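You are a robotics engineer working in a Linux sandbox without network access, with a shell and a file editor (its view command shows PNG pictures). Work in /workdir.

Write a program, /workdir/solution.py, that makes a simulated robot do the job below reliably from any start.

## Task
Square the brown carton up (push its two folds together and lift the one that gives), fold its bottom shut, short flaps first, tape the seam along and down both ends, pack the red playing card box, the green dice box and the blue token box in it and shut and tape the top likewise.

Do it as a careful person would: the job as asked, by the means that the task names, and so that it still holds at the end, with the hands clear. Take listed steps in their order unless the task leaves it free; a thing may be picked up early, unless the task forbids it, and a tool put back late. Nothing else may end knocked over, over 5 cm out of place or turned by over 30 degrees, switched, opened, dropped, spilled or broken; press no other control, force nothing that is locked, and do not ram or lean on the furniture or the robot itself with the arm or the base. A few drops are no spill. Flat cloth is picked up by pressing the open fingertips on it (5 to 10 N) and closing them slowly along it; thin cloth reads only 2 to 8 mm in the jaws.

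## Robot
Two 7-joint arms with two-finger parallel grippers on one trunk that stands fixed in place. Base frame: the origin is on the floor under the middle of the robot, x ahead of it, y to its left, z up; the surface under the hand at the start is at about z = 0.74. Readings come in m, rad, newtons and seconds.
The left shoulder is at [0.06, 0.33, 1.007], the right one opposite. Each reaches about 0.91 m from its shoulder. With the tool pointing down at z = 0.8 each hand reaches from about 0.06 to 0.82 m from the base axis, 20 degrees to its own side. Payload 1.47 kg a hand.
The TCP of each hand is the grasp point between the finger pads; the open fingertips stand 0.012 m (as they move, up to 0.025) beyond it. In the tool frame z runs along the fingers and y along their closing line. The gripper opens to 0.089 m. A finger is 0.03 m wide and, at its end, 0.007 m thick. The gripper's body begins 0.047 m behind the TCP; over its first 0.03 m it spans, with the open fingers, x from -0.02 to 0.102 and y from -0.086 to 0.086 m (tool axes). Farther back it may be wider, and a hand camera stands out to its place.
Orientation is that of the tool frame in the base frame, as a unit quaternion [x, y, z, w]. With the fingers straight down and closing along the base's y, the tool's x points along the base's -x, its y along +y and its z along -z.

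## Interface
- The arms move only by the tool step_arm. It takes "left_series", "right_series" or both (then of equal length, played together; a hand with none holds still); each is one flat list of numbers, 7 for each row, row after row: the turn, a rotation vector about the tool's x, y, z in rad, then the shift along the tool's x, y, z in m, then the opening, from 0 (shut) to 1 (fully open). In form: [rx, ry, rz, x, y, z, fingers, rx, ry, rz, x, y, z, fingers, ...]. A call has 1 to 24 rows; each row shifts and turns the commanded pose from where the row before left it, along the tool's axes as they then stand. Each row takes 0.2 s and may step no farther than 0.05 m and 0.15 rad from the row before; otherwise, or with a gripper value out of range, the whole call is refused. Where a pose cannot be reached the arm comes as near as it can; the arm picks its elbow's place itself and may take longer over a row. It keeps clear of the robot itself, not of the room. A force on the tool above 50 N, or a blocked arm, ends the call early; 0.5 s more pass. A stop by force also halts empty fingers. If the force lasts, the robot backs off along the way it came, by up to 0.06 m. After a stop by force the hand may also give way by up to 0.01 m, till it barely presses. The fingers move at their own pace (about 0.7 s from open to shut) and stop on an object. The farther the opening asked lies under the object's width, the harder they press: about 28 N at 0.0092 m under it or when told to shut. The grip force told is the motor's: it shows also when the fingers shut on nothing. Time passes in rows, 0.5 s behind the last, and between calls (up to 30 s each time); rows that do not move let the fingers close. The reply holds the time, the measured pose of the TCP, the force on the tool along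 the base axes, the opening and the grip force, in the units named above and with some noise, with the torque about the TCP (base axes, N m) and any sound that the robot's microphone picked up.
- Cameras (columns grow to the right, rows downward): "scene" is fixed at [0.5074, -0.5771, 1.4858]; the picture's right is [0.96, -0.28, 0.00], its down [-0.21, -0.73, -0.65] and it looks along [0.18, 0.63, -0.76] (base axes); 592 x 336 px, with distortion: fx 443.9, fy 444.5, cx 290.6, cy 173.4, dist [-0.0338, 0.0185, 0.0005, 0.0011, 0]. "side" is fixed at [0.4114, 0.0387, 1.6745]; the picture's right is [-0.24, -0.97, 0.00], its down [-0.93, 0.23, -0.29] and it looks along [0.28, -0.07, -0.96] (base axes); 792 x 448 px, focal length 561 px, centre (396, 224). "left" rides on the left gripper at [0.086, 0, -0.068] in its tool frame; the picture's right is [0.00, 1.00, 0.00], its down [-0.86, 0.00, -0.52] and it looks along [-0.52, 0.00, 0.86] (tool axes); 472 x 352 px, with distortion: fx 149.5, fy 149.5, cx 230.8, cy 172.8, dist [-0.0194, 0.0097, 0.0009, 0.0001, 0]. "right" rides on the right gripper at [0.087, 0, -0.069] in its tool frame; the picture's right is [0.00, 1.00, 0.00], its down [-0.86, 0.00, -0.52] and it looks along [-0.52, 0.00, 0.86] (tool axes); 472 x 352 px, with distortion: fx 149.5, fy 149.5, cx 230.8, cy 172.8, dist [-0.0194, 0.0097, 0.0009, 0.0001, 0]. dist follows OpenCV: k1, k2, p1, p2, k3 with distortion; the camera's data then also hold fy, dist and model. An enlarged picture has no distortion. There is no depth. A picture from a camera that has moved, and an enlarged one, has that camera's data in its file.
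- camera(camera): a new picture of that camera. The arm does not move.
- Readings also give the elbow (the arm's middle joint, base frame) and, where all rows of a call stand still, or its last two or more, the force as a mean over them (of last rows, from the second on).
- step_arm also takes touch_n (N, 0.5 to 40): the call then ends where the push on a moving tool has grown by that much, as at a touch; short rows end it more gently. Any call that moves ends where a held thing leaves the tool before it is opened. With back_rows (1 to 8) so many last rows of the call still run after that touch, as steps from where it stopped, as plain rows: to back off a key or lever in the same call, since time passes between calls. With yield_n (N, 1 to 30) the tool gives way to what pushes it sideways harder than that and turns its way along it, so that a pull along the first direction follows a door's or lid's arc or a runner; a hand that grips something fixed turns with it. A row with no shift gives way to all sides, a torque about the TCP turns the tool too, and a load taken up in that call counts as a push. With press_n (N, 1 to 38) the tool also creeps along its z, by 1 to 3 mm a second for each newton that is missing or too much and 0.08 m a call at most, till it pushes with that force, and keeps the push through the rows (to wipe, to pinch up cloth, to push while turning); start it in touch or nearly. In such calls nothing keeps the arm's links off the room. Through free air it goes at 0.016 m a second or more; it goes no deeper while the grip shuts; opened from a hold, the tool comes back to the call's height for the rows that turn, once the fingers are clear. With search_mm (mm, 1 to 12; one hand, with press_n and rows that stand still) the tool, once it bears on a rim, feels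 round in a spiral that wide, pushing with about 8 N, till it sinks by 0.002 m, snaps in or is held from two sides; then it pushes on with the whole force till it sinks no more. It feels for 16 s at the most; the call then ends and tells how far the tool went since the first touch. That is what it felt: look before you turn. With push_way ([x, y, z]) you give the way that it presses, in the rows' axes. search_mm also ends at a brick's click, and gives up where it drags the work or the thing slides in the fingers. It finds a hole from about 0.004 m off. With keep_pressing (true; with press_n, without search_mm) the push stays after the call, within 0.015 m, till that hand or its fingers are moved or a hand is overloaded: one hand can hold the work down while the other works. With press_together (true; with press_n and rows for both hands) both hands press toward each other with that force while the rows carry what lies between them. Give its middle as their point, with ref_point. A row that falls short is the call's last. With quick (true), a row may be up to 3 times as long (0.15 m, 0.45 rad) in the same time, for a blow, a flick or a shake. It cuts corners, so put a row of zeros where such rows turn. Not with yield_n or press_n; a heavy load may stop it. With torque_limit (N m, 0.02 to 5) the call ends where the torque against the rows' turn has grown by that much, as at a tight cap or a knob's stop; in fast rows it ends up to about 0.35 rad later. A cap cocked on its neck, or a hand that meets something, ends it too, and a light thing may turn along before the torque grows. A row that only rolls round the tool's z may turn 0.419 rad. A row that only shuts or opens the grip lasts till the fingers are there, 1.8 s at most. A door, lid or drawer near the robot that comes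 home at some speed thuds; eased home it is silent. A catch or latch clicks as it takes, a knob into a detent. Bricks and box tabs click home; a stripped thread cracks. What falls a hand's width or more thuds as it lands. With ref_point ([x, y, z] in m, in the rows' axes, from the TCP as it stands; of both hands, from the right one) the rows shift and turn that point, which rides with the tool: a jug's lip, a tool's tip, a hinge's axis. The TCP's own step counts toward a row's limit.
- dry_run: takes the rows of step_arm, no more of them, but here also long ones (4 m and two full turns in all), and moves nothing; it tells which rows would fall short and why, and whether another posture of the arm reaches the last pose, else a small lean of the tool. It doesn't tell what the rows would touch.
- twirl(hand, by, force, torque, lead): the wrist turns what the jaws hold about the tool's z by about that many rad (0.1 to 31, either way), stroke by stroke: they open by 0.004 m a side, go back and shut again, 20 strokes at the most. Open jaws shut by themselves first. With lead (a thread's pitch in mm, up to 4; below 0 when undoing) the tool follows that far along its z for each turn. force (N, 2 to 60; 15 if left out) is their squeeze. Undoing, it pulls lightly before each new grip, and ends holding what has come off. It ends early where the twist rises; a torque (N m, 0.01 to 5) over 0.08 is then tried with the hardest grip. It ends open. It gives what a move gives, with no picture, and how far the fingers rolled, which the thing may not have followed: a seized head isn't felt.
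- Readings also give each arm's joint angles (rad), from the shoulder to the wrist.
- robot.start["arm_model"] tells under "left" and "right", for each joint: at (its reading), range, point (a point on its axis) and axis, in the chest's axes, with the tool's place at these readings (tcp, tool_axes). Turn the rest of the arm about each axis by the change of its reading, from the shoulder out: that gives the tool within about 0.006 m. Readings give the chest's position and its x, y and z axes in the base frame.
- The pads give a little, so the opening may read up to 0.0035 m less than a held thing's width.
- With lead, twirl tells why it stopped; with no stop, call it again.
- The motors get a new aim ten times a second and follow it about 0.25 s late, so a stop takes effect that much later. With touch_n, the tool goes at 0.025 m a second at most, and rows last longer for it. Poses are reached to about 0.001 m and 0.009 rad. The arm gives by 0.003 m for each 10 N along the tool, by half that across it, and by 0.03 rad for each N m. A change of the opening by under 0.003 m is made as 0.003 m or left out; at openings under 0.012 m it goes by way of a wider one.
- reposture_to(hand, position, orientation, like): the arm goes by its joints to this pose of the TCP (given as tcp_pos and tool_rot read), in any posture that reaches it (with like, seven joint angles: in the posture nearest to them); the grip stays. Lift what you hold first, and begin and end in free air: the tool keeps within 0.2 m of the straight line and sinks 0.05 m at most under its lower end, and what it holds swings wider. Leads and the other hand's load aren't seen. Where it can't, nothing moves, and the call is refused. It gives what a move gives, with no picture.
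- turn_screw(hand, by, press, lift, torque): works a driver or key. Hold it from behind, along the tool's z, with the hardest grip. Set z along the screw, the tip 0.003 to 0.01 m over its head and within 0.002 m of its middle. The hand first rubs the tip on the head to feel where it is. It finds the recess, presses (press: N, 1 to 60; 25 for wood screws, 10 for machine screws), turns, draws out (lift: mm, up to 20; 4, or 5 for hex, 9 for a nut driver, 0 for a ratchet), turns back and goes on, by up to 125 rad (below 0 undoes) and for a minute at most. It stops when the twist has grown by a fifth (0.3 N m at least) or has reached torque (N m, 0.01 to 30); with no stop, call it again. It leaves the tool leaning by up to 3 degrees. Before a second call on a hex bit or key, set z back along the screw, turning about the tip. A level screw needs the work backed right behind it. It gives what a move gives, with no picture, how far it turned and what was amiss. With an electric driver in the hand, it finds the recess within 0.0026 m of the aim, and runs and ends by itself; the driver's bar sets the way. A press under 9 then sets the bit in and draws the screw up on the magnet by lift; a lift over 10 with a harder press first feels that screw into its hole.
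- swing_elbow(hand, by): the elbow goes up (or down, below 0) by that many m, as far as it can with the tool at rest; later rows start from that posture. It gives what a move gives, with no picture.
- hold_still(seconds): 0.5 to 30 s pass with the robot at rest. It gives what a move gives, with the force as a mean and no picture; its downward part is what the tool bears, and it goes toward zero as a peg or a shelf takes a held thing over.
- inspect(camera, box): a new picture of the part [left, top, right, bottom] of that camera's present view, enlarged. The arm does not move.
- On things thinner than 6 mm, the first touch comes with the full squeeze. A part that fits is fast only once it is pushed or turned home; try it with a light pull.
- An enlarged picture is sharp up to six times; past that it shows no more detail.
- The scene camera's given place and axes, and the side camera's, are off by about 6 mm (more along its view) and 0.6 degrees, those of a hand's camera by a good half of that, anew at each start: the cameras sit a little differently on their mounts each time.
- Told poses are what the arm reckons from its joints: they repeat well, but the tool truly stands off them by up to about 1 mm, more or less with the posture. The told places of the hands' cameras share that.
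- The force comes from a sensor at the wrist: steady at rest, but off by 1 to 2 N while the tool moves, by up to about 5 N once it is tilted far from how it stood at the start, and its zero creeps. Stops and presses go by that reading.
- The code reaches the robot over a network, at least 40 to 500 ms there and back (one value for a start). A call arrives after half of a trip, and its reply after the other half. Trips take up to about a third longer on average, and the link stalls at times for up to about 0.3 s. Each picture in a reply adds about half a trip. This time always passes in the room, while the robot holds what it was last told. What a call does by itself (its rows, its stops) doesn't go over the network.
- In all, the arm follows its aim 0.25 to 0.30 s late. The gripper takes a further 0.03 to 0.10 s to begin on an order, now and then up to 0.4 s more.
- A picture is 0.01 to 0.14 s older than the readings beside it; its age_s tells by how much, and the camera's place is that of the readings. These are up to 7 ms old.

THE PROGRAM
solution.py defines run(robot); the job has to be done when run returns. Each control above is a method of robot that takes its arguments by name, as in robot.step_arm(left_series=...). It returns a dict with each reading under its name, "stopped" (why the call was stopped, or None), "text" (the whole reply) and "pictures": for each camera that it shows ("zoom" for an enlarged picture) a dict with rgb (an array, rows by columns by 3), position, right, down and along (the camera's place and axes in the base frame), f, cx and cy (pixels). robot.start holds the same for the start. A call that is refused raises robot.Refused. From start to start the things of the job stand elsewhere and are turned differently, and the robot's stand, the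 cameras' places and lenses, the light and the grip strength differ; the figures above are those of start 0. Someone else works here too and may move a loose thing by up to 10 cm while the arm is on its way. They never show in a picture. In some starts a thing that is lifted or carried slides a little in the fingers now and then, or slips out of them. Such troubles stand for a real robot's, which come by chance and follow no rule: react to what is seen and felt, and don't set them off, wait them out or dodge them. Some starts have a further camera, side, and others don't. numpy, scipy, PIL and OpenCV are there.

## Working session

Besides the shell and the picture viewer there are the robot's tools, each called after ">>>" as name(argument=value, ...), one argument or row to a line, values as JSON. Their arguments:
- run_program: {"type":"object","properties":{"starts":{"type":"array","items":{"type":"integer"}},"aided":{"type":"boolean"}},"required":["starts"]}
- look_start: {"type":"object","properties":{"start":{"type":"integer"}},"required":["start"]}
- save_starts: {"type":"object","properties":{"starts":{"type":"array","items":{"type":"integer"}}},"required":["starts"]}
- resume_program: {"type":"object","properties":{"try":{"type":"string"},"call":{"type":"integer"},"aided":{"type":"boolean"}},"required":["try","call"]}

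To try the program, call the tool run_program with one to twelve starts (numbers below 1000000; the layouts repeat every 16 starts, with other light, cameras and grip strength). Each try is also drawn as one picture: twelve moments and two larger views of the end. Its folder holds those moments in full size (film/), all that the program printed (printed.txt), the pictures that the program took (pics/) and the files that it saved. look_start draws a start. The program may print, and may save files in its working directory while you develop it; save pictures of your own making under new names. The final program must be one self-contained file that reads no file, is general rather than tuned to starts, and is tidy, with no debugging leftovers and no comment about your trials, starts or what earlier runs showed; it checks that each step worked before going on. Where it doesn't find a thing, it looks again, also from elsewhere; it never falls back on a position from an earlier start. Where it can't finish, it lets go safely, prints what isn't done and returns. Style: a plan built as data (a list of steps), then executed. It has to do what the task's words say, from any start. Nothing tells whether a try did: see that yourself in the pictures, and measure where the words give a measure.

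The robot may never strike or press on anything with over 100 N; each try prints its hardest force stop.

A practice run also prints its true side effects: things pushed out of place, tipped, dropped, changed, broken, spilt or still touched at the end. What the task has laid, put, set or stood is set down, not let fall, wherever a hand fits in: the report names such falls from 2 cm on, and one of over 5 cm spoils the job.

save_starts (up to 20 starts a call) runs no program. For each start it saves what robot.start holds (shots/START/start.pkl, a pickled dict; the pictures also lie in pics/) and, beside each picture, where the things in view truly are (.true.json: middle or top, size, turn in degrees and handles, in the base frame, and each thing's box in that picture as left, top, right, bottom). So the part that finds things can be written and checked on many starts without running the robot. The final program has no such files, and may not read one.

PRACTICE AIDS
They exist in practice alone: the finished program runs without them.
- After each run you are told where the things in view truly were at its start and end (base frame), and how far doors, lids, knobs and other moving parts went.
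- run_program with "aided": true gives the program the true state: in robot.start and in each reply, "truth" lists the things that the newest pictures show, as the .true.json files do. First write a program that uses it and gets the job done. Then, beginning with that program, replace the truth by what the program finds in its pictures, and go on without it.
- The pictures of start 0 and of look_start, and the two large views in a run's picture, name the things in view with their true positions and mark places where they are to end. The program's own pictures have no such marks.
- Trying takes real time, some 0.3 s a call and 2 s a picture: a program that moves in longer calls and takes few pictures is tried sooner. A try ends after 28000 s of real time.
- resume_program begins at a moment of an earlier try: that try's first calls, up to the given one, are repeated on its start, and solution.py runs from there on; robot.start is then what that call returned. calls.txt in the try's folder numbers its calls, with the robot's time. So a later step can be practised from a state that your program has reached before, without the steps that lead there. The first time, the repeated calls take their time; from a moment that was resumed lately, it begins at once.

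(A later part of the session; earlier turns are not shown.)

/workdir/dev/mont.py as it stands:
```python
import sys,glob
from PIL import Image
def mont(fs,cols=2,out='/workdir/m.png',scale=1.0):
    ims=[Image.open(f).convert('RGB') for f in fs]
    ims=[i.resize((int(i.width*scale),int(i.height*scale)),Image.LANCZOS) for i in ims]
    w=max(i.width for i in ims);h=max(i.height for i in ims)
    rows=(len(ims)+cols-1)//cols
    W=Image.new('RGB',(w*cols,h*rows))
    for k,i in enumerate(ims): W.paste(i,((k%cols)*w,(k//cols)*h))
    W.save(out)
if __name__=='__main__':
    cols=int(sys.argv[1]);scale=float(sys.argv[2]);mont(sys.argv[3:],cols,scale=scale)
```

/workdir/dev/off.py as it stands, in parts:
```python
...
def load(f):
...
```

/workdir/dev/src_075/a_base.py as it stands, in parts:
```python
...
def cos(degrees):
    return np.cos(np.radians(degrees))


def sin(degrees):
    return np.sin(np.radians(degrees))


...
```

>>> run_program(
  starts=[80,81,82,83,84,85,86,87],
)

```text
start 80: the program ran to its end; ended at 816 s after 425 calls; force stops 0; side effects: none; picture: runs/075_start80/film.png
truly, at the start (base frame, m): red playing card box middle [0.478, 0.166, 0.75], turned -72.0 degrees; brown carton inside top [0.633, -0.021, 0.813], turned -105.0 degrees; green dice box middle [0.481, 0.071, 0.758], turned -134.0 degrees; blue token box middle [0.679, 0.16, 0.756], turned -164.0 degrees; brown carton back bottom flap middle [0.557, -0.146, 0.751], turned to 0.0 degrees (shut 90.0, open 0.0); brown carton right bottom flap middle [0.553, -0.176, 0.744], turned to -0.0 degrees (shut 90.0, open 0.0); brown carton left bottom flap middle [0.605, 0.018, 0.748], turned to 0.0 degrees (shut 90.0, open 0.0); brown carton front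 bottom flap middle [0.593, -0.01, 0.742], turned to 0.0 degrees (shut 90.0, open 0.0); brown carton back wall middle [0.636, -0.167, 0.751], turned to 178.0 degrees (shut 90.0, open 0.0); brown carton right wall middle [0.628, -0.196, 0.744], turned to 2.0 degrees (shut 90.0, open 0.0); brown carton left wall middle [0.679, -0.002, 0.748], turned to 2.0 degrees (shut 90.0, open 0.0); brown carton right top flap middle [0.703, -0.216, 0.744], turned to -0.0 degrees (shut 90.0, open 0.0); brown carton back top flap middle [0.714, -0.188, 0.751], turned to 0.0 degrees (shut 90.0, open 0.0); brown carton left top flap middle [0.754, -0.022, 0.748], turned to 0.0 degrees (shut 90.0, open 0.0)
truly, at the end (base frame, m): brown carton middle [0.584, -0.163, 0.787], turned -77.0 degrees; red playing card box middle [0.514, -0.179, 0.753], turned -77.0 degrees; brown carton inside top [0.514, -0.18, 0.748], turned -77.0 degrees; green dice box middle [0.478, -0.188, 0.781], turned 13.0 degrees; blue token box middle [0.545, -0.173, 0.779], turned 102.0 degrees; brown carton right top flap middle [0.529, -0.244, 0.827], turned to 93.7 degrees (shut 90.0, open 0.0); brown carton left top flap middle [0.499, -0.115, 0.827], turned to 93.8 degrees (shut 90.0, open 0.0); brown carton front top flap middle [0.549, -0.172, 0.833], turned to 90.6 degrees (shut 90.0, open 0.0); brown carton back top flap middle [0.479, -0.187, 0.833], turned to 90.6 degrees (shut 90.0, open 0.0); brown carton right wall middle [0.537, -0.279, 0.787], turned to 90.1 degrees (shut 90.0, open 0.0); brown carton left wall middle [0.491, -0.08, 0.787], turned to 90.1 degrees (shut 90.0, open 0.0); brown carton back wall middle [0.444, -0.195, 0.787], turned to 89.9 degrees (shut 90.0, open 0.0); brown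 carton left bottom flap middle [0.499, -0.115, 0.745], turned to 89.7 degrees (shut 90.0, open 0.0); red tape gun middle [0.664, -0.449, 0.769], turned 30.0 degrees; brown carton front bottom flap middle [0.549, -0.172, 0.742], turned to 90.0 degrees (shut 90.0, open 0.0); brown carton back bottom flap middle [0.479, -0.187, 0.742], turned to 90.0 degrees (shut 90.0, open 0.0)
truly, parts that move: brown carton back bottom flap turns from 90 (shut) to 0 (open) degrees: 0 at the start, 0 to 90.3 on the way, 90 at the end; brown carton right bottom flap turns from 90 (shut) to 0 (open) degrees: -0 at the start, -0 to 163 on the way, 89.7 at the end; brown carton left bottom flap turns from 90 (shut) to 0 (open) degrees: 0 at the start, 0 to 165.1 on the way, 89.7 at the end; brown carton front bottom flap turns from 90 (shut) to 0 (open) degrees: 0 at the start, 0 to 90.4 on the way, 90 at the end; brown carton back wall turns from 90 (shut) to 0 (open) degrees: 178 at the start, 45 to 178 on the way, 89.9 at the end; brown carton right wall turns from 90 (shut) to 0 (open) degrees: 2 at the start, 2 to 135 on the way, 90.1 at the end; brown carton left wall turns from 90 (shut) to 0 (open) degrees: 2 at the start, 2 to 135 on the way, 90.1 at the end; brown carton right top flap turns from 90 (shut) to 0 (open) degrees: -0 at the start, -0 to 168 on the way, 93.7 at the end
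fold the top's short flaps: a short flap has sprung back too far
The carton is packed and taped.

start 81: the program ran to its end; ended at 747 s after 395 calls; force stops 0; side effects: none; picture: runs/075_start81/film.png
truly, at the start (base frame, m): brown carton middle [0.522, -0.137, 0.742], turned -77.0 degrees; red playing card box middle [0.492, 0.044, 0.75], turned 119.0 degrees; brown carton inside top [0.483, -0.146, 0.813], turned -77.0 degrees; green dice box middle [0.603, 0.045, 0.758], turned -63.0 degrees; blue token box middle [0.717, 0.154, 0.756], turned -128.0 degrees; brown carton back bottom flap middle [0.474, -0.291, 0.751], turned to 0.0 degrees (shut 90.0, open 0.0); brown carton back wall middle [0.553, -0.273, 0.751], turned to 178.0 degrees (shut 90.0, open 0.0); brown carton front bottom flap middle [0.442, -0.155, 0.742], turned to 0.0 degrees (shut 90.0, open 0.0); brown carton left bottom flap middle [0.439, -0.125, 0.748], turned to 0.0 degrees (shut 90.0, open 0.0); brown carton left wall middle [0.515, -0.107, 0.748], turned to 2.0 degrees (shut 90.0, open 0.0); brown carton back top flap middle [0.633, -0.255, 0.751], turned to 0.0 degrees (shut 90.0, open 0.0); brown carton front top flap middle [0.601, -0.118, 0.742], turned to 0.0 degrees (shut 90.0, open 0.0); brown carton left top flap middle [0.59, -0.09, 0.748], turned to 0.0 degrees (shut 90.0, open 0.0); red tape gun middle [0.602, -0.492, 0.769], turned 10.0 degrees; leaflet middle [0.814, -0.148, 0.873], turned -72.0 degrees
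truly, at the end (base frame, m): brown carton middle [0.522, -0.183, 0.787], turned -70.0 degrees; red playing card box middle [0.454, -0.205, 0.754], turned -71.0 degrees; brown carton inside top [0.455, -0.207, 0.748], turned -70.0 degrees; green dice box middle [0.419, -0.22, 0.782], turned 110.0 degrees; blue token box middle [0.486, -0.195, 0.779], turned -71.0 degrees; brown carton right top flap middle [0.477, -0.268, 0.829], turned to 90.0 degrees (shut 90.0, open 0.0); brown carton left top flap middle [0.431, -0.144, 0.829], turned to 90.0 degrees (shut 90.0, open 0.0); brown carton front top flap middle [0.489, -0.195, 0.833], turned to 90.3 degrees (shut 90.0, open 0.0); brown carton back top flap middle [0.42, -0.217, 0.833], turned to 90.3 degrees (shut 90.0, open 0.0); brown carton right wall middle [0.488, -0.302, 0.787], turned to 90.9 degrees (shut 90.0, open 0.0); brown carton left wall middle [0.42, -0.11, 0.787], turned to 90.9 degrees (shut 90.0, open 0.0); brown carton back wall middle [0.386, -0.229, 0.787], turned to 89.1 degrees (shut 90.0, open 0.0); brown carton left bottom flap middle [0.431, -0.144, 0.745], turned to 89.7 degrees (shut 90.0, open 0.0); red tape gun middle [0.601, -0.492, 0.769], turned 11.0 degrees; brown carton front bottom flap middle [0.489, -0.195, 0.742], turned to 90.0 degrees (shut 90.0, open 0.0); brown carton back bottom flap middle [0.42, -0.217, 0.742], turned to 90.0 degrees (shut 90.0, open 0.0)
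truly, parts that move: brown carton back bottom flap turns from 90 (shut) to 0 (open) degrees: 0 at the start, 0 to 90.3 on the way, 90 at the end; brown carton back wall turns from 90 (shut) to 0 (open) degrees: 178 at the start, 45 to 178 on the way, 89.1 at the end; brown carton front bottom flap turns from 90 (shut) to 0 (open) degrees: 0 at the start, 0 to 90.4 on the way, 90 at the end; brown carton left bottom flap turns from 90 (shut) to 0 (open) degrees: 0 at the start, 0 to 164.9 on the way, 89.7 at the end; brown carton left wall turns from 90 (shut) to 0 (open) degrees: 2 at the start, 2 to 135 on the way, 90.9 at the end; brown carton back top flap turns from 90 (shut) to 0 (open) degrees: 0 at the start, -102.3 to 90.4 on the way, 90.3 at the end; brown carton front top flap turns from 90 (shut) to 0 (open) degrees: 0 at the start, -103.9 to 90.3 on the way, 90.3 at the end; brown carton left top flap turns from 90 (shut) to 0 (open) degrees: 0 at the start, 0 to 165.5 on the way, 90 at the end
The carton is packed and taped.

start 82: the program ran to its end; ended at 724 s after 401 calls; force stops 0; side effects: none; picture: runs/075_start82/film.png
truly, at the start (base frame, m): brown carton middle [0.469, 0.0, 0.742], turned -71.0 degrees; red playing card box middle [0.653, 0.164, 0.75], turned 170.0 degrees; brown carton inside top [0.431, -0.013, 0.813], turned -71.0 degrees; green dice box middle [0.754, 0.114, 0.758], turned 84.0 degrees; blue token box middle [0.436, 0.17, 0.756], turned 110.0 degrees; brown carton back wall middle [0.514, -0.132, 0.751], turned to 178.0 degrees (shut 90.0, open 0.0); brown carton back top flap middle [0.591, -0.105, 0.751], turned to 0.0 degrees (shut 90.0, open 0.0); brown carton back bottom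 flap middle [0.437, -0.159, 0.751], turned to 0.0 degrees (shut 90.0, open 0.0); brown carton front top flap middle [0.545, 0.027, 0.742], turned to 0.0 degrees (shut 90.0, open 0.0); brown carton left wall middle [0.459, 0.029, 0.748], turned to 2.0 degrees (shut 90.0, open 0.0); brown carton front bottom flap middle [0.392, -0.026, 0.742], turned to 0.0 degrees (shut 90.0, open 0.0); brown carton left top flap middle [0.532, 0.054, 0.748], turned to 0.0 degrees (shut 90.0, open 0.0); brown carton left bottom flap middle [0.386, 0.003, 0.748], turned to 0.0 degrees (shut 90.0, open 0.0); red tape gun middle [0.753, -0.393, 0.769], turned 25.0 degrees
truly, at the end (base frame, m): brown carton middle [0.56, -0.117, 0.787], turned -72.0 degrees; red playing card box middle [0.492, -0.141, 0.754], turned -71.0 degrees; brown carton inside top [0.492, -0.14, 0.748], turned -72.0 degrees; green dice box middle [0.455, -0.152, 0.782], turned -71.0 degrees; blue token box middle [0.522, -0.13, 0.779], turned 109.0 degrees; brown carton right top flap middle [0.513, -0.202, 0.829], turned to 90.0 degrees (shut 90.0, open 0.0); brown carton left top flap middle [0.471, -0.077, 0.829], turned to 90.0 degrees (shut 90.0, open 0.0); brown carton front top flap middle [0.526, -0.128, 0.833], turned to 90.3 degrees (shut 90.0, open 0.0); brown carton back top flap middle [0.458, -0.151, 0.833], turned to 90.3 degrees (shut 90.0, open 0.0); brown carton right wall middle [0.524, -0.236, 0.787], turned to 89.9 degrees (shut 90.0, open 0.0); brown carton left wall middle [0.46, -0.043, 0.787], turned to 89.9 degrees (shut 90.0, open 0.0); brown carton back wall middle [0.424, -0.162, 0.787], turned to 90.1 degrees (shut 90.0, open 0.0); brown carton left bottom flap middle [0.471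, -0.077, 0.745], turned to 89.7 degrees (shut 90.0, open 0.0); brown carton front bottom flap middle [0.526, -0.128, 0.742], turned to 90.0 degrees (shut 90.0, open 0.0); brown carton back bottom flap middle [0.458, -0.151, 0.742], turned to 90.0 degrees (shut 90.0, open 0.0); red tape gun middle [0.753, -0.395, 0.769], turned 26.0 degrees
truly, parts that move: brown carton back wall turns from 90 (shut) to 0 (open) degrees: 178 at the start, 45 to 178 on the way, 90.1 at the end; brown carton back top flap turns from 90 (shut) to 0 (open) degrees: 0 at the start, -101.1 to 90.4 on the way, 90.3 at the end; brown carton back bottom flap turns from 90 (shut) to 0 (open) degrees: 0 at the start, 0 to 90.3 on the way, 90 at the end; brown carton front top flap turns from 90 (shut) to 0 (open) degrees: 0 at the start, -102.9 to 90.3 on the way, 90.3 at the end; brown carton left wall turns from 90 (shut) to 0 (open) degrees: 2 at the start, 2 to 135 on the way, 89.9 at the end; brown carton front bottom flap turns from 90 (shut) to 0 (open) degrees: 0 at the start, 0 to 90.4 on the way, 90 at the end; brown carton left top flap turns from 90 (shut) to 0 (open) degrees: 0 at the start, 0 to 164.4 on the way, 90 at the end; brown carton left bottom flap turns from 90 (shut) to 0 (open) degrees: 0 at the start, 0 to 165.8 on the way, 89.7 at the end
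The carton is packed and taped.

start 83: the program ran to its end; ended at 869 s after 420 calls; force stops 0; side effects: none; picture: runs/075_start83/film.png
truly, at the start (base frame, m): brown carton middle [0.447, -0.315, 0.742], turned -99.0 degrees; red playing card box middle [0.49, -0.076, 0.75], turned -160.0 degrees; brown carton inside top [0.408, -0.308, 0.813], turned -99.0 degrees; green dice box middle [0.712, -0.181, 0.758], turned 62.0 degrees; blue token box middle [0.642, -0.091, 0.756], turned -127.0 degrees; brown carton back wall middle [0.424, -0.453, 0.751], turned to 178.0 degrees (shut 90.0, open 0.0); brown carton back bottom flap middle [0.344, -0.439, 0.751], turned to 0.0 degrees (shut 90.0, open 0.0); brown carton back top flap middle [0.505, -0.466, 0.751], turned to 0.0 degrees (shut 90.0, open 0.0); red tape gun middle [0.505, -0.681, 0.769], turned -8.0 degrees; brown carton front bottom flap middle [0.367, -0.301, 0.742], turned to 0.0 degrees (shut 90.0, open 0.0); brown carton front top flap middle [0.528, -0.328, 0.742], turned to 0.0 degrees (shut 90.0, open 0.0); brown carton left wall middle [0.452, -0.285, 0.748], turned to 2.0 degrees (shut 90.0, open 0.0); brown carton left bottom flap middle [0.376, -0.272, 0.748], turned to 0.0 degrees (shut 90.0, open 0.0); brown carton left top flap middle [0.529, -0.297, 0.748], turned to 0.0 degrees (shut 90.0, open 0.0); valve spool middle [0.307, -0.804, 0.764], turned -104.0 degrees; white washer middle [0.387, -0.824, 0.758], turned 76.0 degrees
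truly, at the end (base frame, m): brown carton middle [0.532, -0.266, 0.787], turned -78.0 degrees; red playing card box middle [0.463, -0.28, 0.754], turned 102.0 degrees; brown carton inside top [0.462, -0.281, 0.748], turned -78.0 degrees; green dice box middle [0.426, -0.289, 0.781], turned -78.0 degrees; blue token box middle [0.495, -0.273, 0.779], turned 102.0 degrees; brown carton right top flap middle [0.476, -0.344, 0.829], turned to 90.0 degrees (shut 90.0, open 0.0); brown carton left top flap middle [0.448, -0.215, 0.829], turned to 90.0 degrees (shut 90.0, open 0.0); brown carton front top flap middle [0.498, -0.273, 0.833], turned to 90.3 degrees (shut 90.0, open 0.0); brown carton back top flap middle [0.427, -0.287, 0.833], turned to 90.3 degrees (shut 90.0, open 0.0); brown carton right wall middle [0.483, -0.379, 0.787], turned to 90.6 degrees (shut 90.0, open 0.0); brown carton left wall middle [0.441, -0.18, 0.787], turned to 90.6 degrees (shut 90.0, open 0.0); brown carton back wall middle [0.392, -0.294, 0.787], turned to 89.4 degrees (shut 90.0, open 0.0); brown carton left bottom flap middle [0.448, -0.215, 0.745], turned to 89.7 degrees (shut 90.0, open 0.0); brown carton front bottom flap middle [0.498, -0.273, 0.742], turned to 90.0 degrees (shut 90.0, open 0.0); brown carton back bottom flap middle [0.427, -0.287, 0.742], turned to 90.0 degrees (shut 90.0, open 0.0); red tape gun middle [0.505, -0.681, 0.769], turned -8.0 degrees
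truly, parts that move: brown carton back wall turns from 90 (shut) to 0 (open) degrees: 178 at the start, 45.2 to 178 on the way, 89.4 at the end; brown carton back bottom flap turns from 90 (shut) to 0 (open) degrees: 0 at the start, 0 to 90.4 on the way, 90 at the end; brown carton back top flap turns from 90 (shut) to 0 (open) degrees: 0 at the start, -99.4 to 90.4 on the way, 90.3 at the end; brown carton front bottom flap turns from 90 (shut) to 0 (open) degrees: 0 at the start, 0 to 90.4 on the way, 90 at the end; brown carton front top flap turns from 90 (shut) to 0 (open) degrees: 0 at the start, -102.3 to 90.3 on the way, 90.3 at the end; brown carton left wall turns from 90 (shut) to 0 (open) degrees: 2 at the start, 2 to 134.8 on the way, 90.6 at the end; brown carton left bottom flap turns from 90 (shut) to 0 (open) degrees: 0 at the start, 0 to 164.5 on the way, 89.7 at the end; brown carton left top flap turns from 90 (shut) to 0 (open) degrees: 0 at the start, 0 to 164.8 on the way, 90 at the end
The carton is packed and taped.

start 84: the program ran to its end; ended at 882 s after 437 calls; force stops 0; side effects: none; picture: runs/075_start84/film.png
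truly, at the start (base frame, m): brown carton middle [0.502, -0.102, 0.742], turned -89.0 degrees; red playing card box middle [0.506, 0.102, 0.75], turned -150.0 degrees; brown carton inside top [0.462, -0.102, 0.813], turned -89.0 degrees; green dice box middle [0.649, 0.081, 0.758], turned -76.0 degrees; blue token box middle [0.764, 0.019, 0.756], turned -145.0 degrees; brown carton back wall middle [0.503, -0.242, 0.751], turned to 178.0 degrees (shut 90.0, open 0.0); brown carton right wall middle [0.504, -0.272, 0.744], turned to 2.0 degrees (shut 90.0, open 0.0); brown carton back bottom flap middle [0.422, -0.243, 0.751], turned to 0.0 degrees (shut 90.0, open 0.0); brown carton back top flap middle [0.585, -0.241, 0.751], turned to 0.0 degrees (shut 90.0, open 0.0); brown carton right bottom flap middle [0.426, -0.273, 0.744], turned to -0.0 degrees (shut 90.0, open 0.0); brown carton left wall middle [0.501, -0.072, 0.748], turned to 2.0 degrees (shut 90.0, open 0.0); brown carton front bottom flap middle [0.42, -0.103, 0.742], turned to 0.0 degrees (shut 90.0, open 0.0); brown carton front top flap middle [0.583, -0.101, 0.742], turned to 0.0 degrees (shut 90.0, open 0.0); red tape gun middle [0.535, -0.432, 0.769], turned 11.0 degrees; brown carton left bottom flap middle [0.424, -0.073, 0.748], turned to 0.0 degrees (shut 90.0, open 0.0); brown carton left top flap middle [0.579, -0.071, 0.748], turned to 0.0 degrees (shut 90.0, open 0.0)
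truly, at the end (base frame, m): brown carton middle [0.537, -0.135, 0.787], turned -69.0 degrees; red playing card box middle [0.469, -0.158, 0.753], turned -69.0 degrees; brown carton inside top [0.47, -0.161, 0.748], turned -69.0 degrees; green dice box middle [0.436, -0.171, 0.781], turned 111.0 degrees; blue token box middle [0.499, -0.146, 0.779], turned -70.0 degrees; brown carton right top flap middle [0.494, -0.22, 0.829], turned to 90.0 degrees (shut 90.0, open 0.0); brown carton left top flap middle [0.445, -0.097, 0.829], turned to 90.0 degrees (shut 90.0, open 0.0); brown carton front top flap middle [0.504, -0.148, 0.833], turned to 90.3 degrees (shut 90.0, open 0.0); brown carton back top flap middle [0.435, -0.169, 0.833], turned to 90.3 degrees (shut 90.0, open 0.0); brown carton right wall middle [0.506, -0.254, 0.787], turned to 91.8 degrees (shut 90.0, open 0.0); brown carton left wall middle [0.433, -0.063, 0.787], turned to 91.8 degrees (shut 90.0, open 0.0); red tape gun middle [0.535, -0.431, 0.769], turned 11.0 degrees; brown carton back wall middle [0.402, -0.182, 0.787], turned to 88.2 degrees (shut 90.0, open 0.0); brown carton left bottom flap middle [0.445, -0.097, 0.745], turned to 89.7 degrees (shut 90.0, open 0.0); brown carton front bottom flap middle [0.504, -0.148, 0.742], turned to 90.0 degrees (shut 90.0, open 0.0); brown carton back bottom flap middle [0.435, -0.169, 0.742], turned to 90.0 degrees (shut 90.0, open 0.0)
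truly, parts that move: brown carton back wall turns from 90 (shut) to 0 (open) degrees: 178 at the start, 45 to 178 on the way, 88.2 at the end; brown carton right wall turns from 90 (shut) to 0 (open) degrees: 2 at the start, 2 to 135 on the way, 91.8 at the end; brown carton back bottom flap turns from 90 (shut) to 0 (open) degrees: 0 at the start, 0 to 90.3 on the way, 90 at the end; brown carton back top flap turns from 90 (shut) to 0 (open) degrees: 0 at the start, -101.2 to 90.4 on the way, 90.3 at the end; brown carton right bottom flap turns from 90 (shut) to 0 (open) degrees: -0 at the start, -0 to 166.4 on the way, 89.7 at the end; brown carton left wall turns from 90 (shut) to 0 (open) degrees: 2 at the start, 2 to 135 on the way, 91.8 at the end; brown carton front bottom flap turns from 90 (shut) to 0 (open) degrees: 0 at the start, 0 to 90.4 on the way, 90 at the end; brown carton front top flap turns from 90 (shut) to 0 (open) degrees: 0 at the start, -101.9 to 90.3 on the way, 90.3 at the end
pack the green dice box: the green dice box is not between the fingers
pack the blue token box: the blue token box meets something on its way down
The carton is packed and taped.

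start 85: the program ran to its end; ended at 782 s after 417 calls; force stops 0; side effects: none; picture: runs/075_start85/film.png
truly, at the start (base frame, m): brown carton middle [0.526, -0.354, 0.742], turned -139.0 degrees; red playing card box middle [0.519, -0.109, 0.75], turned -139.0 degrees; brown carton inside top [0.5, -0.324, 0.813], turned -139.0 degrees; green dice box middle [0.617, -0.168, 0.758], turned 142.0 degrees; blue token box middle [0.71, -0.186, 0.756], turned 94.0 degrees; brown carton back wall middle [0.421, -0.446, 0.751], turned to 178.0 degrees (shut 90.0, open 0.0); brown carton back top flap middle [0.474, -0.508, 0.751], turned to 0.0 degrees (shut 90.0, open 0.0); brown carton back bottom flap middle [0.367, -0.385, 0.751], turned to 0.0 degrees (shut 90.0, open 0.0); red tape gun middle [0.488, -0.652, 0.769], turned 1.0 degrees; brown carton front top flap middle [0.58, -0.416, 0.742], turned to 0.0 degrees (shut 90.0, open 0.0); brown carton left wall middle [0.549, -0.335, 0.748], turned to 2.0 degrees (shut 90.0, open 0.0); brown carton left top flap middle [0.6, -0.393, 0.748], turned to 0.0 degrees (shut 90.0, open 0.0); brown carton front bottom flap middle [0.473, -0.293, 0.742], turned to 0.0 degrees (shut 90.0, open 0.0); brown carton left bottom flap middle [0.498, -0.276, 0.748], turned to 0.0 degrees (shut 90.0, open 0.0); leaflet middle [0.798, -0.584, 0.873], turned -106.0 degrees
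truly, at the end (base frame, m): brown carton middle [0.54, -0.307, 0.787], turned -81.0 degrees; red playing card box middle [0.469, -0.315, 0.753], turned 99.0 degrees; brown carton inside top [0.47, -0.318, 0.748], turned -81.0 degrees; green dice box middle [0.432, -0.32, 0.781], turned 98.0 degrees; blue token box middle [0.503, -0.309, 0.779], turned 97.0 degrees; brown carton right top flap middle [0.48, -0.381, 0.829], turned to 90.0 degrees (shut 90.0, open 0.0); brown carton left top flap middle [0.458, -0.25, 0.829], turned to 90.0 degrees (shut 90.0, open 0.0); brown carton front top flap middle [0.505, -0.312, 0.833], turned to 90.3 degrees (shut 90.0, open 0.0); brown carton back top flap middle [0.433, -0.319, 0.833], turned to 90.3 degrees (shut 90.0, open 0.0); brown carton right wall middle [0.484, -0.416, 0.787], turned to 91.5 degrees (shut 90.0, open 0.0); brown carton left wall middle [0.454, -0.215, 0.787], turned to 91.5 degrees (shut 90.0, open 0.0); brown carton back wall middle [0.398, -0.324, 0.787], turned to 88.5 degrees (shut 90.0, open 0.0); brown carton left bottom flap middle [0.458, -0.25, 0.745], turned to 89.7 degrees (shut 90.0, open 0.0); red tape gun middle [0.487, -0.653, 0.769], turned 1.0 degrees; brown carton front bottom flap middle [0.505, -0.312, 0.742], turned to 90.0 degrees (shut 90.0, open 0.0); brown carton back bottom flap middle [0.433, -0.319, 0.742], turned to 90.0 degrees (shut 90.0, open 0.0)
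truly, parts that move: brown carton back wall turns from 90 (shut) to 0 (open) degrees: 178 at the start, 45 to 178 on the way, 88.5 at the end; brown carton back top flap turns from 90 (shut) to 0 (open) degrees: 0 at the start, -99 to 90.4 on the way, 90.3 at the end; brown carton back bottom flap turns from 90 (shut) to 0 (open) degrees: 0 at the start, 0 to 90.3 on the way, 90 at the end; brown carton front top flap turns from 90 (shut) to 0 (open) degrees: 0 at the start, -103.1 to 90.3 on the way, 90.3 at the end; brown carton left wall turns from 90 (shut) to 0 (open) degrees: 2 at the start, 2 to 135 on the way, 91.5 at the end; brown carton left top flap turns from 90 (shut) to 0 (open) degrees: 0 at the start, 0 to 164.7 on the way, 90 at the end; brown carton front bottom flap turns from 90 (shut) to 0 (open) degrees: 0 at the start, 0 to 90.4 on the way, 90 at the end; brown carton left bottom flap turns from 90 (shut) to 0 (open) degrees: 0 at the start, 0 to 165 on the way, 89.7 at the end
The carton is packed and taped.

start 86: the program ran to its end; ended at 883 s after 422 calls; force stops 0; side effects: none; picture: runs/075_start86/film.png
truly, at the start (base frame, m): brown carton middle [0.464, -0.304, 0.742], turned -119.0 degrees; red playing card box middle [0.38, -0.046, 0.75], turned -79.0 degrees; brown carton inside top [0.429, -0.285, 0.813], turned -119.0 degrees; green dice box middle [0.524, -0.08, 0.758], turned -114.0 degrees; blue token box middle [0.695, -0.055, 0.756], turned 115.0 degrees; brown carton back top flap middle [0.468, -0.466, 0.751], turned to 0.0 degrees (shut 90.0, open 0.0); brown carton back wall middle [0.397, -0.427, 0.751], turned to 178.0 degrees (shut 90.0, open 0.0); brown carton right top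 flap middle [0.45, -0.491, 0.744], turned to -0.0 degrees (shut 90.0, open 0.0); brown carton front top flap middle [0.535, -0.343, 0.742], turned to 0.0 degrees (shut 90.0, open 0.0); brown carton left top flap middle [0.546, -0.315, 0.748], turned to 0.0 degrees (shut 90.0, open 0.0); brown carton right wall middle [0.382, -0.454, 0.744], turned to 2.0 degrees (shut 90.0, open 0.0); brown carton left wall middle [0.478, -0.278, 0.748], turned to 2.0 degrees (shut 90.0, open 0.0); brown carton back bottom flap middle [0.325, -0.388, 0.751], turned to 0.0 degrees (shut 90.0, open 0.0); brown carton right bottom flap middle [0.314, -0.416, 0.744], turned to -0.0 degrees (shut 90.0, open 0.0); red tape gun middle [0.53, -0.634, 0.769], turned 13.0 degrees; brown carton front bottom flap middle [0.393, -0.265, 0.742], turned to 0.0 degrees (shut 90.0, open 0.0)
truly, at the end (base frame, m): brown carton middle [0.548, -0.258, 0.787], turned -76.0 degrees; red playing card box middle [0.486, -0.271, 0.753], turned 104.0 degrees; brown carton inside top [0.479, -0.275, 0.748], turned -76.0 degrees; green dice box middle [0.438, -0.283, 0.781], turned -166.0 degrees; blue token box middle [0.51, -0.265, 0.779], turned 104.0 degrees; brown carton right top flap middle [0.495, -0.337, 0.829], turned to 90.0 degrees (shut 90.0, open 0.0); brown carton left top flap middle [0.461, -0.209, 0.829], turned to 90.0 degrees (shut 90.0, open 0.0); brown carton front top flap middle [0.514, -0.266, 0.833], turned to 90.3 degrees (shut 90.0, open 0.0); brown carton back top flap middle [0.443, -0.28, 0.833], turned to 90.3 degrees (shut 90.0, open 0.0); brown carton right wall middle [0.503, -0.372, 0.787], turned to 91.6 degrees (shut 90.0, open 0.0); brown carton left wall middle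 [0.453, -0.174, 0.787], turned to 91.6 degrees (shut 90.0, open 0.0); brown carton back wall middle [0.408, -0.289, 0.787], turned to 88.4 degrees (shut 90.0, open 0.0); brown carton left bottom flap middle [0.461, -0.209, 0.745], turned to 89.7 degrees (shut 90.0, open 0.0); brown carton front bottom flap middle [0.514, -0.266, 0.742], turned to 90.0 degrees (shut 90.0, open 0.0); brown carton back bottom flap middle [0.443, -0.28, 0.742], turned to 90.0 degrees (shut 90.0, open 0.0); red tape gun middle [0.576, -0.619, 0.769], turned 14.0 degrees
truly, parts that move: brown carton back top flap turns from 90 (shut) to 0 (open) degrees: 0 at the start, -98.5 to 90.4 on the way, 90.3 at the end; brown carton back wall turns from 90 (shut) to 0 (open) degrees: 178 at the start, 45 to 178 on the way, 88.4 at the end; brown carton right top flap turns from 90 (shut) to 0 (open) degrees: -0 at the start, -0 to 163.7 on the way, 90 at the end; brown carton front top flap turns from 90 (shut) to 0 (open) degrees: 0 at the start, -104.3 to 90.3 on the way, 90.3 at the end; brown carton left top flap turns from 90 (shut) to 0 (open) degrees: 0 at the start, 0 to 166.9 on the way, 90 at the end; brown carton right wall turns from 90 (shut) to 0 (open) degrees: 2 at the start, 2 to 135 on the way, 91.6 at the end; brown carton left wall turns from 90 (shut) to 0 (open) degrees: 2 at the start, 2 to 135 on the way, 91.6 at the end; brown carton back bottom flap turns from 90 (shut) to 0 (open) degrees: 0 at the start, 0 to 90.3 on the way, 90 at the end
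pack the blue token box: the blue token box is not between the fingers
The carton is packed and taped.

start 87: the program ran to its end; ended at 829 s after 433 calls; force stops 0; side effects: none; picture: runs/075_start87/film.png
truly, at the start (base frame, m): brown carton middle [0.555, -0.326, 0.742], turned -104.0 degrees; red playing card box middle [0.376, -0.234, 0.75], turned 163.0 degrees; brown carton inside top [0.517, -0.316, 0.813], turned -104.0 degrees; green dice box middle [0.509, -0.161, 0.758], turned 175.0 degrees; blue token box middle [0.622, -0.101, 0.756], turned -142.0 degrees; brown carton back bottom flap middle [0.441, -0.441, 0.751], turned to 0.0 degrees (shut 90.0, open 0.0); brown carton right bottom flap middle [0.438, -0.471, 0.744], turned to -0.0 degrees (shut 90.0, open 0.0); brown carton back wall middle [0.52, -0.462, 0.751], turned to 178.0 degrees (shut 90.0, open 0.0); brown carton right wall middle [0.513, -0.491, 0.744], turned to 2.0 degrees (shut 90.0, open 0.0); brown carton back top flap middle [0.599, -0.482, 0.751], turned to 0.0 degrees (shut 90.0, open 0.0); red tape gun middle [0.401, -0.65, 0.769], turned 0.0 degrees; brown carton left bottom flap middle [0.487, -0.278, 0.748], turned to 0.0 degrees (shut 90.0, open 0.0); brown carton front bottom flap middle [0.476, -0.306, 0.742], turned to 0.0 degrees (shut 90.0, open 0.0); brown carton left wall middle [0.562, -0.297, 0.748], turned to 2.0 degrees (shut 90.0, open 0.0); brown carton front top flap middle [0.634, -0.346, 0.742], turned to 0.0 degrees (shut 90.0, open 0.0); brown carton left top flap middle [0.637, -0.316, 0.748], turned to 0.0 degrees (shut 90.0, open 0.0)
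truly, at the end (base frame, m): brown carton middle [0.528, -0.27, 0.787], turned -76.0 degrees; red playing card box middle [0.459, -0.286, 0.754], turned 104.0 degrees; brown carton inside top [0.458, -0.287, 0.748], turned -76.0 degrees; green dice box middle [0.422, -0.294, 0.782], turned -166.0 degrees; blue token box middle [0.489, -0.279, 0.779], turned 103.0 degrees; brown carton right top flap middle [0.475, -0.35, 0.829], turned to 90.0 degrees (shut 90.0, open 0.0); brown carton left top flap middle [0.441, -0.222, 0.829], turned to 90.0 degrees (shut 90.0, open 0.0); brown carton front top flap middle [0.493, -0.279, 0.833], turned to 90.3 degrees (shut 90.0, open 0.0); brown carton back top flap middle [0.422, -0.293, 0.833], turned to 90.3 degrees (shut 90.0, open 0.0); brown carton right wall middle [0.482, -0.385, 0.787], turned to 91.3 degrees (shut 90.0, open 0.0); brown carton left wall middle [0.434, -0.187, 0.787], turned to 91.3 degrees (shut 90.0, open 0.0); brown carton back wall middle [0.388, -0.301, 0.787], turned to 88.7 degrees (shut 90.0, open 0.0); brown carton left bottom flap middle [0.441, -0.222, 0.745], turned to 89.7 degrees (shut 90.0, open 0.0); brown carton front bottom flap middle [0.493, -0.279, 0.742], turned to 90.0 degrees (shut 90.0, open 0.0); brown carton back bottom flap middle [0.422, -0.293, 0.742], turned to 90.0 degrees (shut 90.0, open 0.0); red tape gun middle [0.4, -0.653, 0.769], turned 1.0 degrees
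truly, parts that move: brown carton back bottom flap turns from 90 (shut) to 0 (open) degrees: 0 at the start, 0 to 90.3 on the way, 90 at the end; brown carton right bottom flap turns from 90 (shut) to 0 (open) degrees: -0 at the start, -0 to 167.4 on the way, 89.7 at the end; brown carton back wall turns from 90 (shut) to 0 (open) degrees: 178 at the start, 45 to 178 on the way, 88.7 at the end; brown carton right wall turns from 90 (shut) to 0 (open) degrees: 2 at the start, 2 to 135 on the way, 91.3 at the end; brown carton back top flap turns from 90 (shut) to 0 (open) degrees: 0 at the start, -101.2 to 90.4 on the way, 90.3 at the end; brown carton left bottom flap turns from 90 (shut) to 0 (open) degrees: 0 at the start, 0 to 165.8 on the way, 89.7 at the end; brown carton front bottom flap turns from 90 (shut) to 0 (open) degrees: 0 at the start, 0 to 90.4 on the way, 90 at the end; brown carton left wall turns from 90 (shut) to 0 (open) degrees: 2 at the start, 2 to 135 on the way, 91.3 at the end
The carton is packed and taped.
```

```bash
cd /workdir/dev; cat seams.py; python seams.py 075 0.48; ls ../runs/075_start86/film; ls ../runs/075_start86/pics | grep png | tr '\n' ' '
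```

```text
"""seams.py RUNNO -> m.png: per start the program's last look at the bottom seam (2 pictures) and the top seam (2 pictures)"""
import sys,glob,re
from mont import mont
out=[]
for d in sorted(glob.glob('/workdir/runs/%s_*'%sys.argv[1]),key=lambda d:int(d.split('start')[1])):
    calls=[l.split() for l in open(d+'/calls.txt')]; pics=sorted(glob.glob(d+'/pics/*zoom.png'),key=lambda f:int(re.findall(r'(\d+)_zoom',f)[0]))
    k=run=0; ends=[]
    for c in calls+[['0','0','s','x']]:
        if c[3]=='inspect': k+=1; run+=1; t=float(c[1])
        else:
            if run==4 and t>230: ends.append((k,t))
            run=0
    print(d.split('/')[-1],k,len(pics),ends)
    for k,_ in (ends[0],ends[-1]): out+=pics[k-2:k]
mont(out,4,scale=float(sys.argv[2]) if len(sys.argv)>2 else .5)
075_start80 115 115 [(60, 370.1), (115, 814.0)]
075_start81 107 107 [(56, 343.9), (107, 745.5)]
075_start82 108 108 [(57, 332.9), (108, 722.3)]
075_start83 118 118 [(61, 391.3), (118, 866.9)]
075_start84 115 115 [(57, 377.3), (115, 879.5)]
075_start85 112 112 [(61, 357.5), (112, 780.8)]
075_start86 112 112 [(56, 374.9), (112, 881.4)]
075_start87 119 119 [(60, 403.3), (119, 827.3)]
00_0s.png
01_32s.png
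02_72s.png
03_98s.png
04_152s.png
05_199s.png
06_281s.png
07_349s.png
08_486s.png
09_603s.png
10_797s.png
11_883s.png
000_left.png 000_right.png 000_scene.png 000_side.png 006_zoom.png 007_zoom.png 010_zoom.png 011_zoom.png 013_zoom.png 014_zoom.png 017_zoom.png 018_zoom.png 022_zoom.png 023_zoom.png 024_zoom.png 026_zoom.png 027_zoom.png 028_zoom.png 032_zoom.png 033_zoom.png 035_zoom.png 036_zoom.png 044_zoom.png 045_zoom.png 048_zoom.png 049_zoom.png 075_zoom.png 076_zoom.png 077_zoom.png 079_zoom.png 080_zoom.png 081_zoom.png 082_zoom.png 083_zoom.png 085_zoom.png 086_zoom.png 090_zoom.png 091_zoom.png 103_zoom.png 104_zoom.png 106_zoom.png 107_zoom.png 117_zoom.png 118_zoom.png 121_zoom.png 122_zoom.png 130_zoom.png 131_zoom.png 137_zoom.png 139_zoom.png 150_zoom.png 151_zoom.png 155_zoom.png 201_zoom.png 206_zoom.png 211_zoom.png 216_zoom.png 217_zoom.png 218_zoom.png 219_zoom.png 221_zoom.png 222_zoom.png 227_zoom.png 228_zoom.png 238_zoom.png 239_zoom.png 241_zoom.png 242_zoom.png 246_zoom.png 247_zoom.png 259_zoom.png 260_zoom.png 262_zoom.png 263_zoom.png 271_zoom.png 272_zoom.png 275_zoom.png 281_zoom.png 289_zoom.png 290_zoom.png 298_zoom.png 302_zoom.png 308_zoom.png 314_zoom.png 315_zoom.png 321_zoom.png 326_zoom.png 332_zoom.png 340_zoom.png 341_zoom.png 344_zoom.png 347_zoom.png 352_zoom.png 358_zoom.png 359_zoom.png 365_zoom.png 367_zoom.png 368_zoom.png 377_zoom.png 378_zoom.png 380_zoom.png 381_zoom.png 390_zoom.png 391_zoom.png 396_zoom.png 398_zoom.png 408_zoom.png 409_zoom.png 413_zoom.png 455_zoom.png 459_zoom.png 464_zoom.png 468_zoom.png 469_zoom.png 470_zoom.png 471_zoom.png 
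```

View /workdir/m.png

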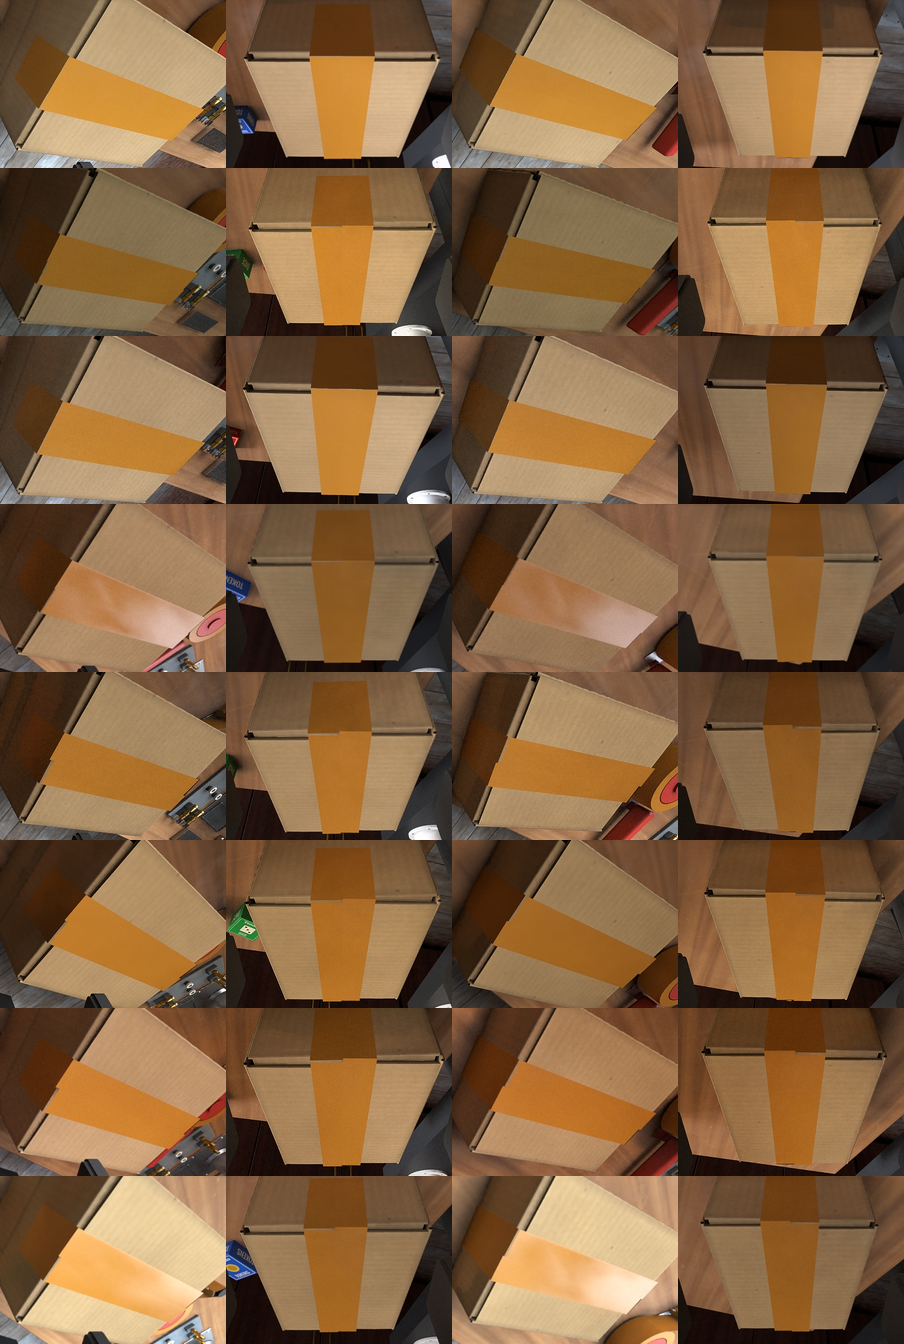

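```bash
cd /workdir/dev; python - <<'EOF'
from mont import mont
import glob
fs=sorted(glob.glob('/workdir/runs/075_start86/film/*.png'))
mont(fs,3,scale=.7)
EOF
```

```text
(no output)
```

View /workdir/m.png

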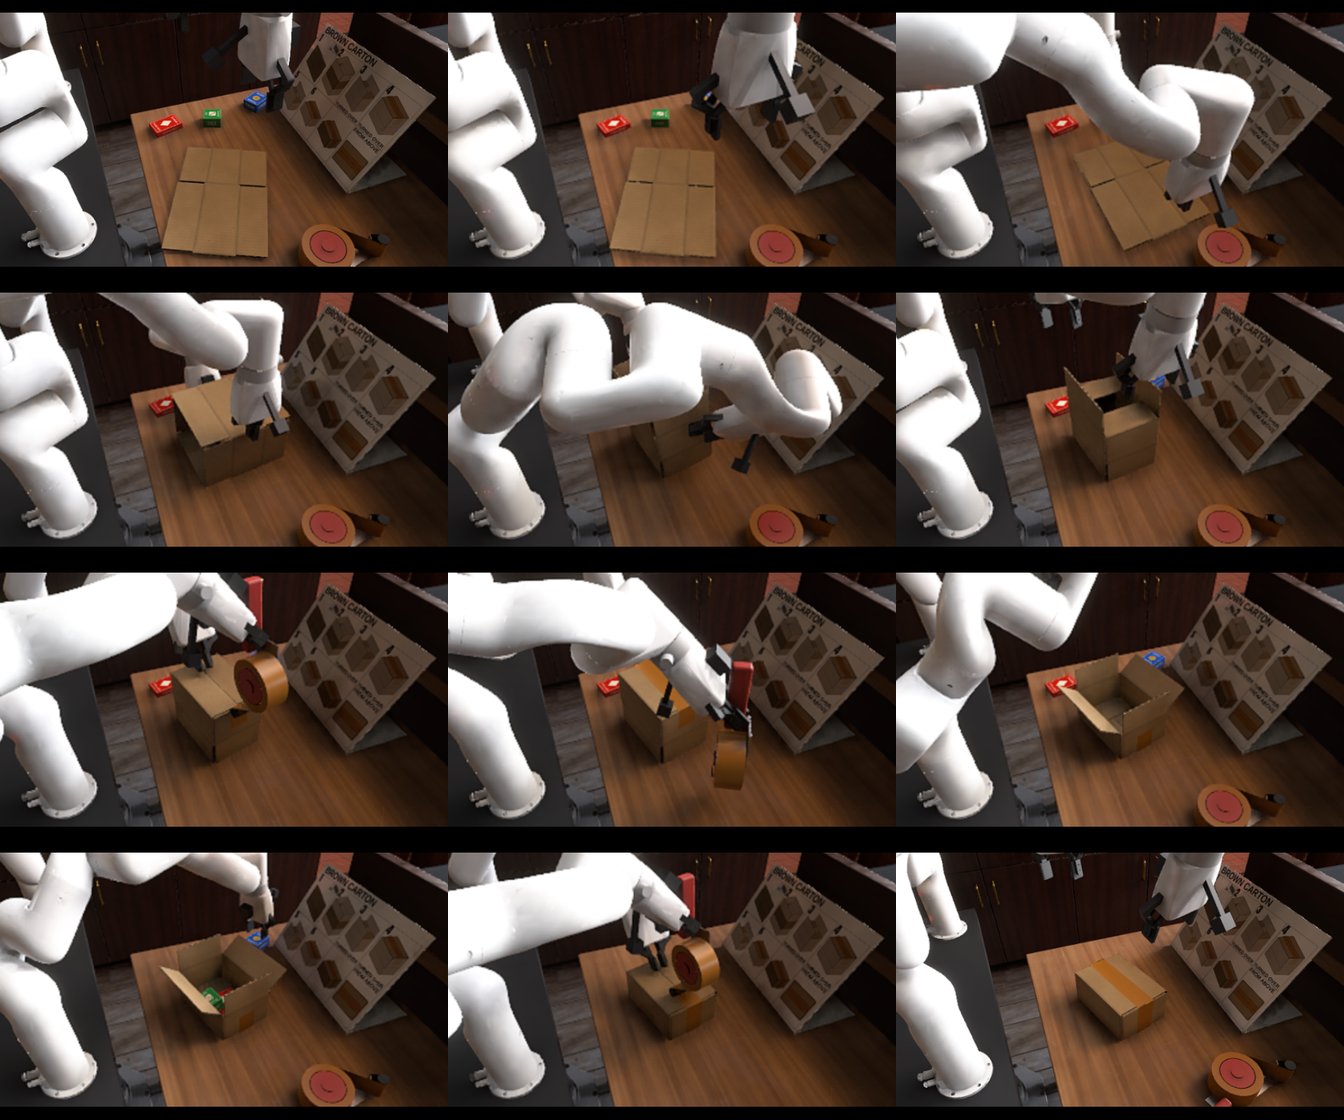

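```bash
cd /workdir/dev; python - <<'EOF'
import json,numpy as np,cv2
from mont import mont
d='/workdir/runs/075_start86/pics/'
out=[]
for n in ('150','151','216','408','409','464'):
    j=json.load(open(d+n+'_zoom.json')); im=cv2.imread(d+n+'_zoom.png')
    for (x,y,yaw),col in (((.53,-.634,13),(0,255,0)),((.576,-.619,14),(255,255,0))):
        a=np.radians(yaw); g=np.array([np.cos(a),np.sin(a),0]); nn=np.array([-np.sin(a),np.cos(a),0])
        p=np.array([x,y,.797])+.036*g+.010*nn-np.array(j['position'])
        u=j['cx']+j['f']*(p@j['right'])/(p@j['along']); v=j['cy']+j['f']*(p@j['down'])/(p@j['along'])
        cv2.drawMarker(im,(int(u),int(v)),col,cv2.MARKER_CROSS,24,2)
    cv2.putText(im,n,(5,25),0,.8,(255,255,255),2)
    cv2.imwrite('/tmp/g%s.png'%n,im); out.append('/tmp/g%s.png'%n)
mont(out,3,scale=.6)
EOF
```

```text
(no output)
```

View /workdir/m.png

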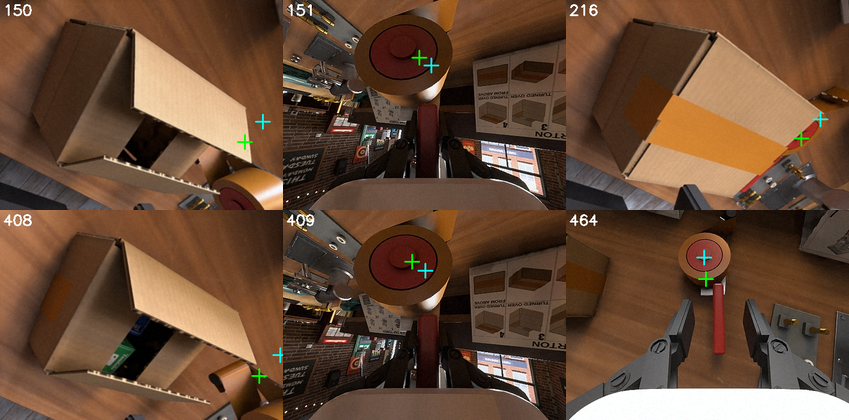

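```bash
cd /workdir/dev; python - <<'EOF'
import json,numpy as np,cv2
from mont import mont
d='/workdir/runs/075_start86/pics/'
out=[]
for n in ('137','139','211','396','398','464'):
    j=json.load(open(d+n+'_zoom.json')); im=cv2.imread(d+n+'_zoom.png')
    for (x,y,yaw),col in (((.53,-.634,13),(0,255,0)),((.576,-.619,14),(255,255,0))):
        a=np.radians(yaw); g=np.array([np.cos(a),np.sin(a),0]); nn=np.array([-np.sin(a),np.cos(a),0])
        p=np.array([x,y,.797])+.036*g+.010*nn-np.array(j['position'])
        u=j['cx']+j['f']*(p@j['right'])/(p@j['along']); v=j['cy']+j['f']*(p@j['down'])/(p@j['along'])
        cv2.drawMarker(im,(int(u),int(v)),col,cv2.MARKER_CROSS,24,2)
    cv2.putText(im,n,(5,25),0,.8,(255,255,255),2)
    cv2.imwrite('/tmp/g%s.png'%n,im); out.append('/tmp/g%s.png'%n)
mont(out,3,scale=.6)
EOF
```

```text
(no output)
```

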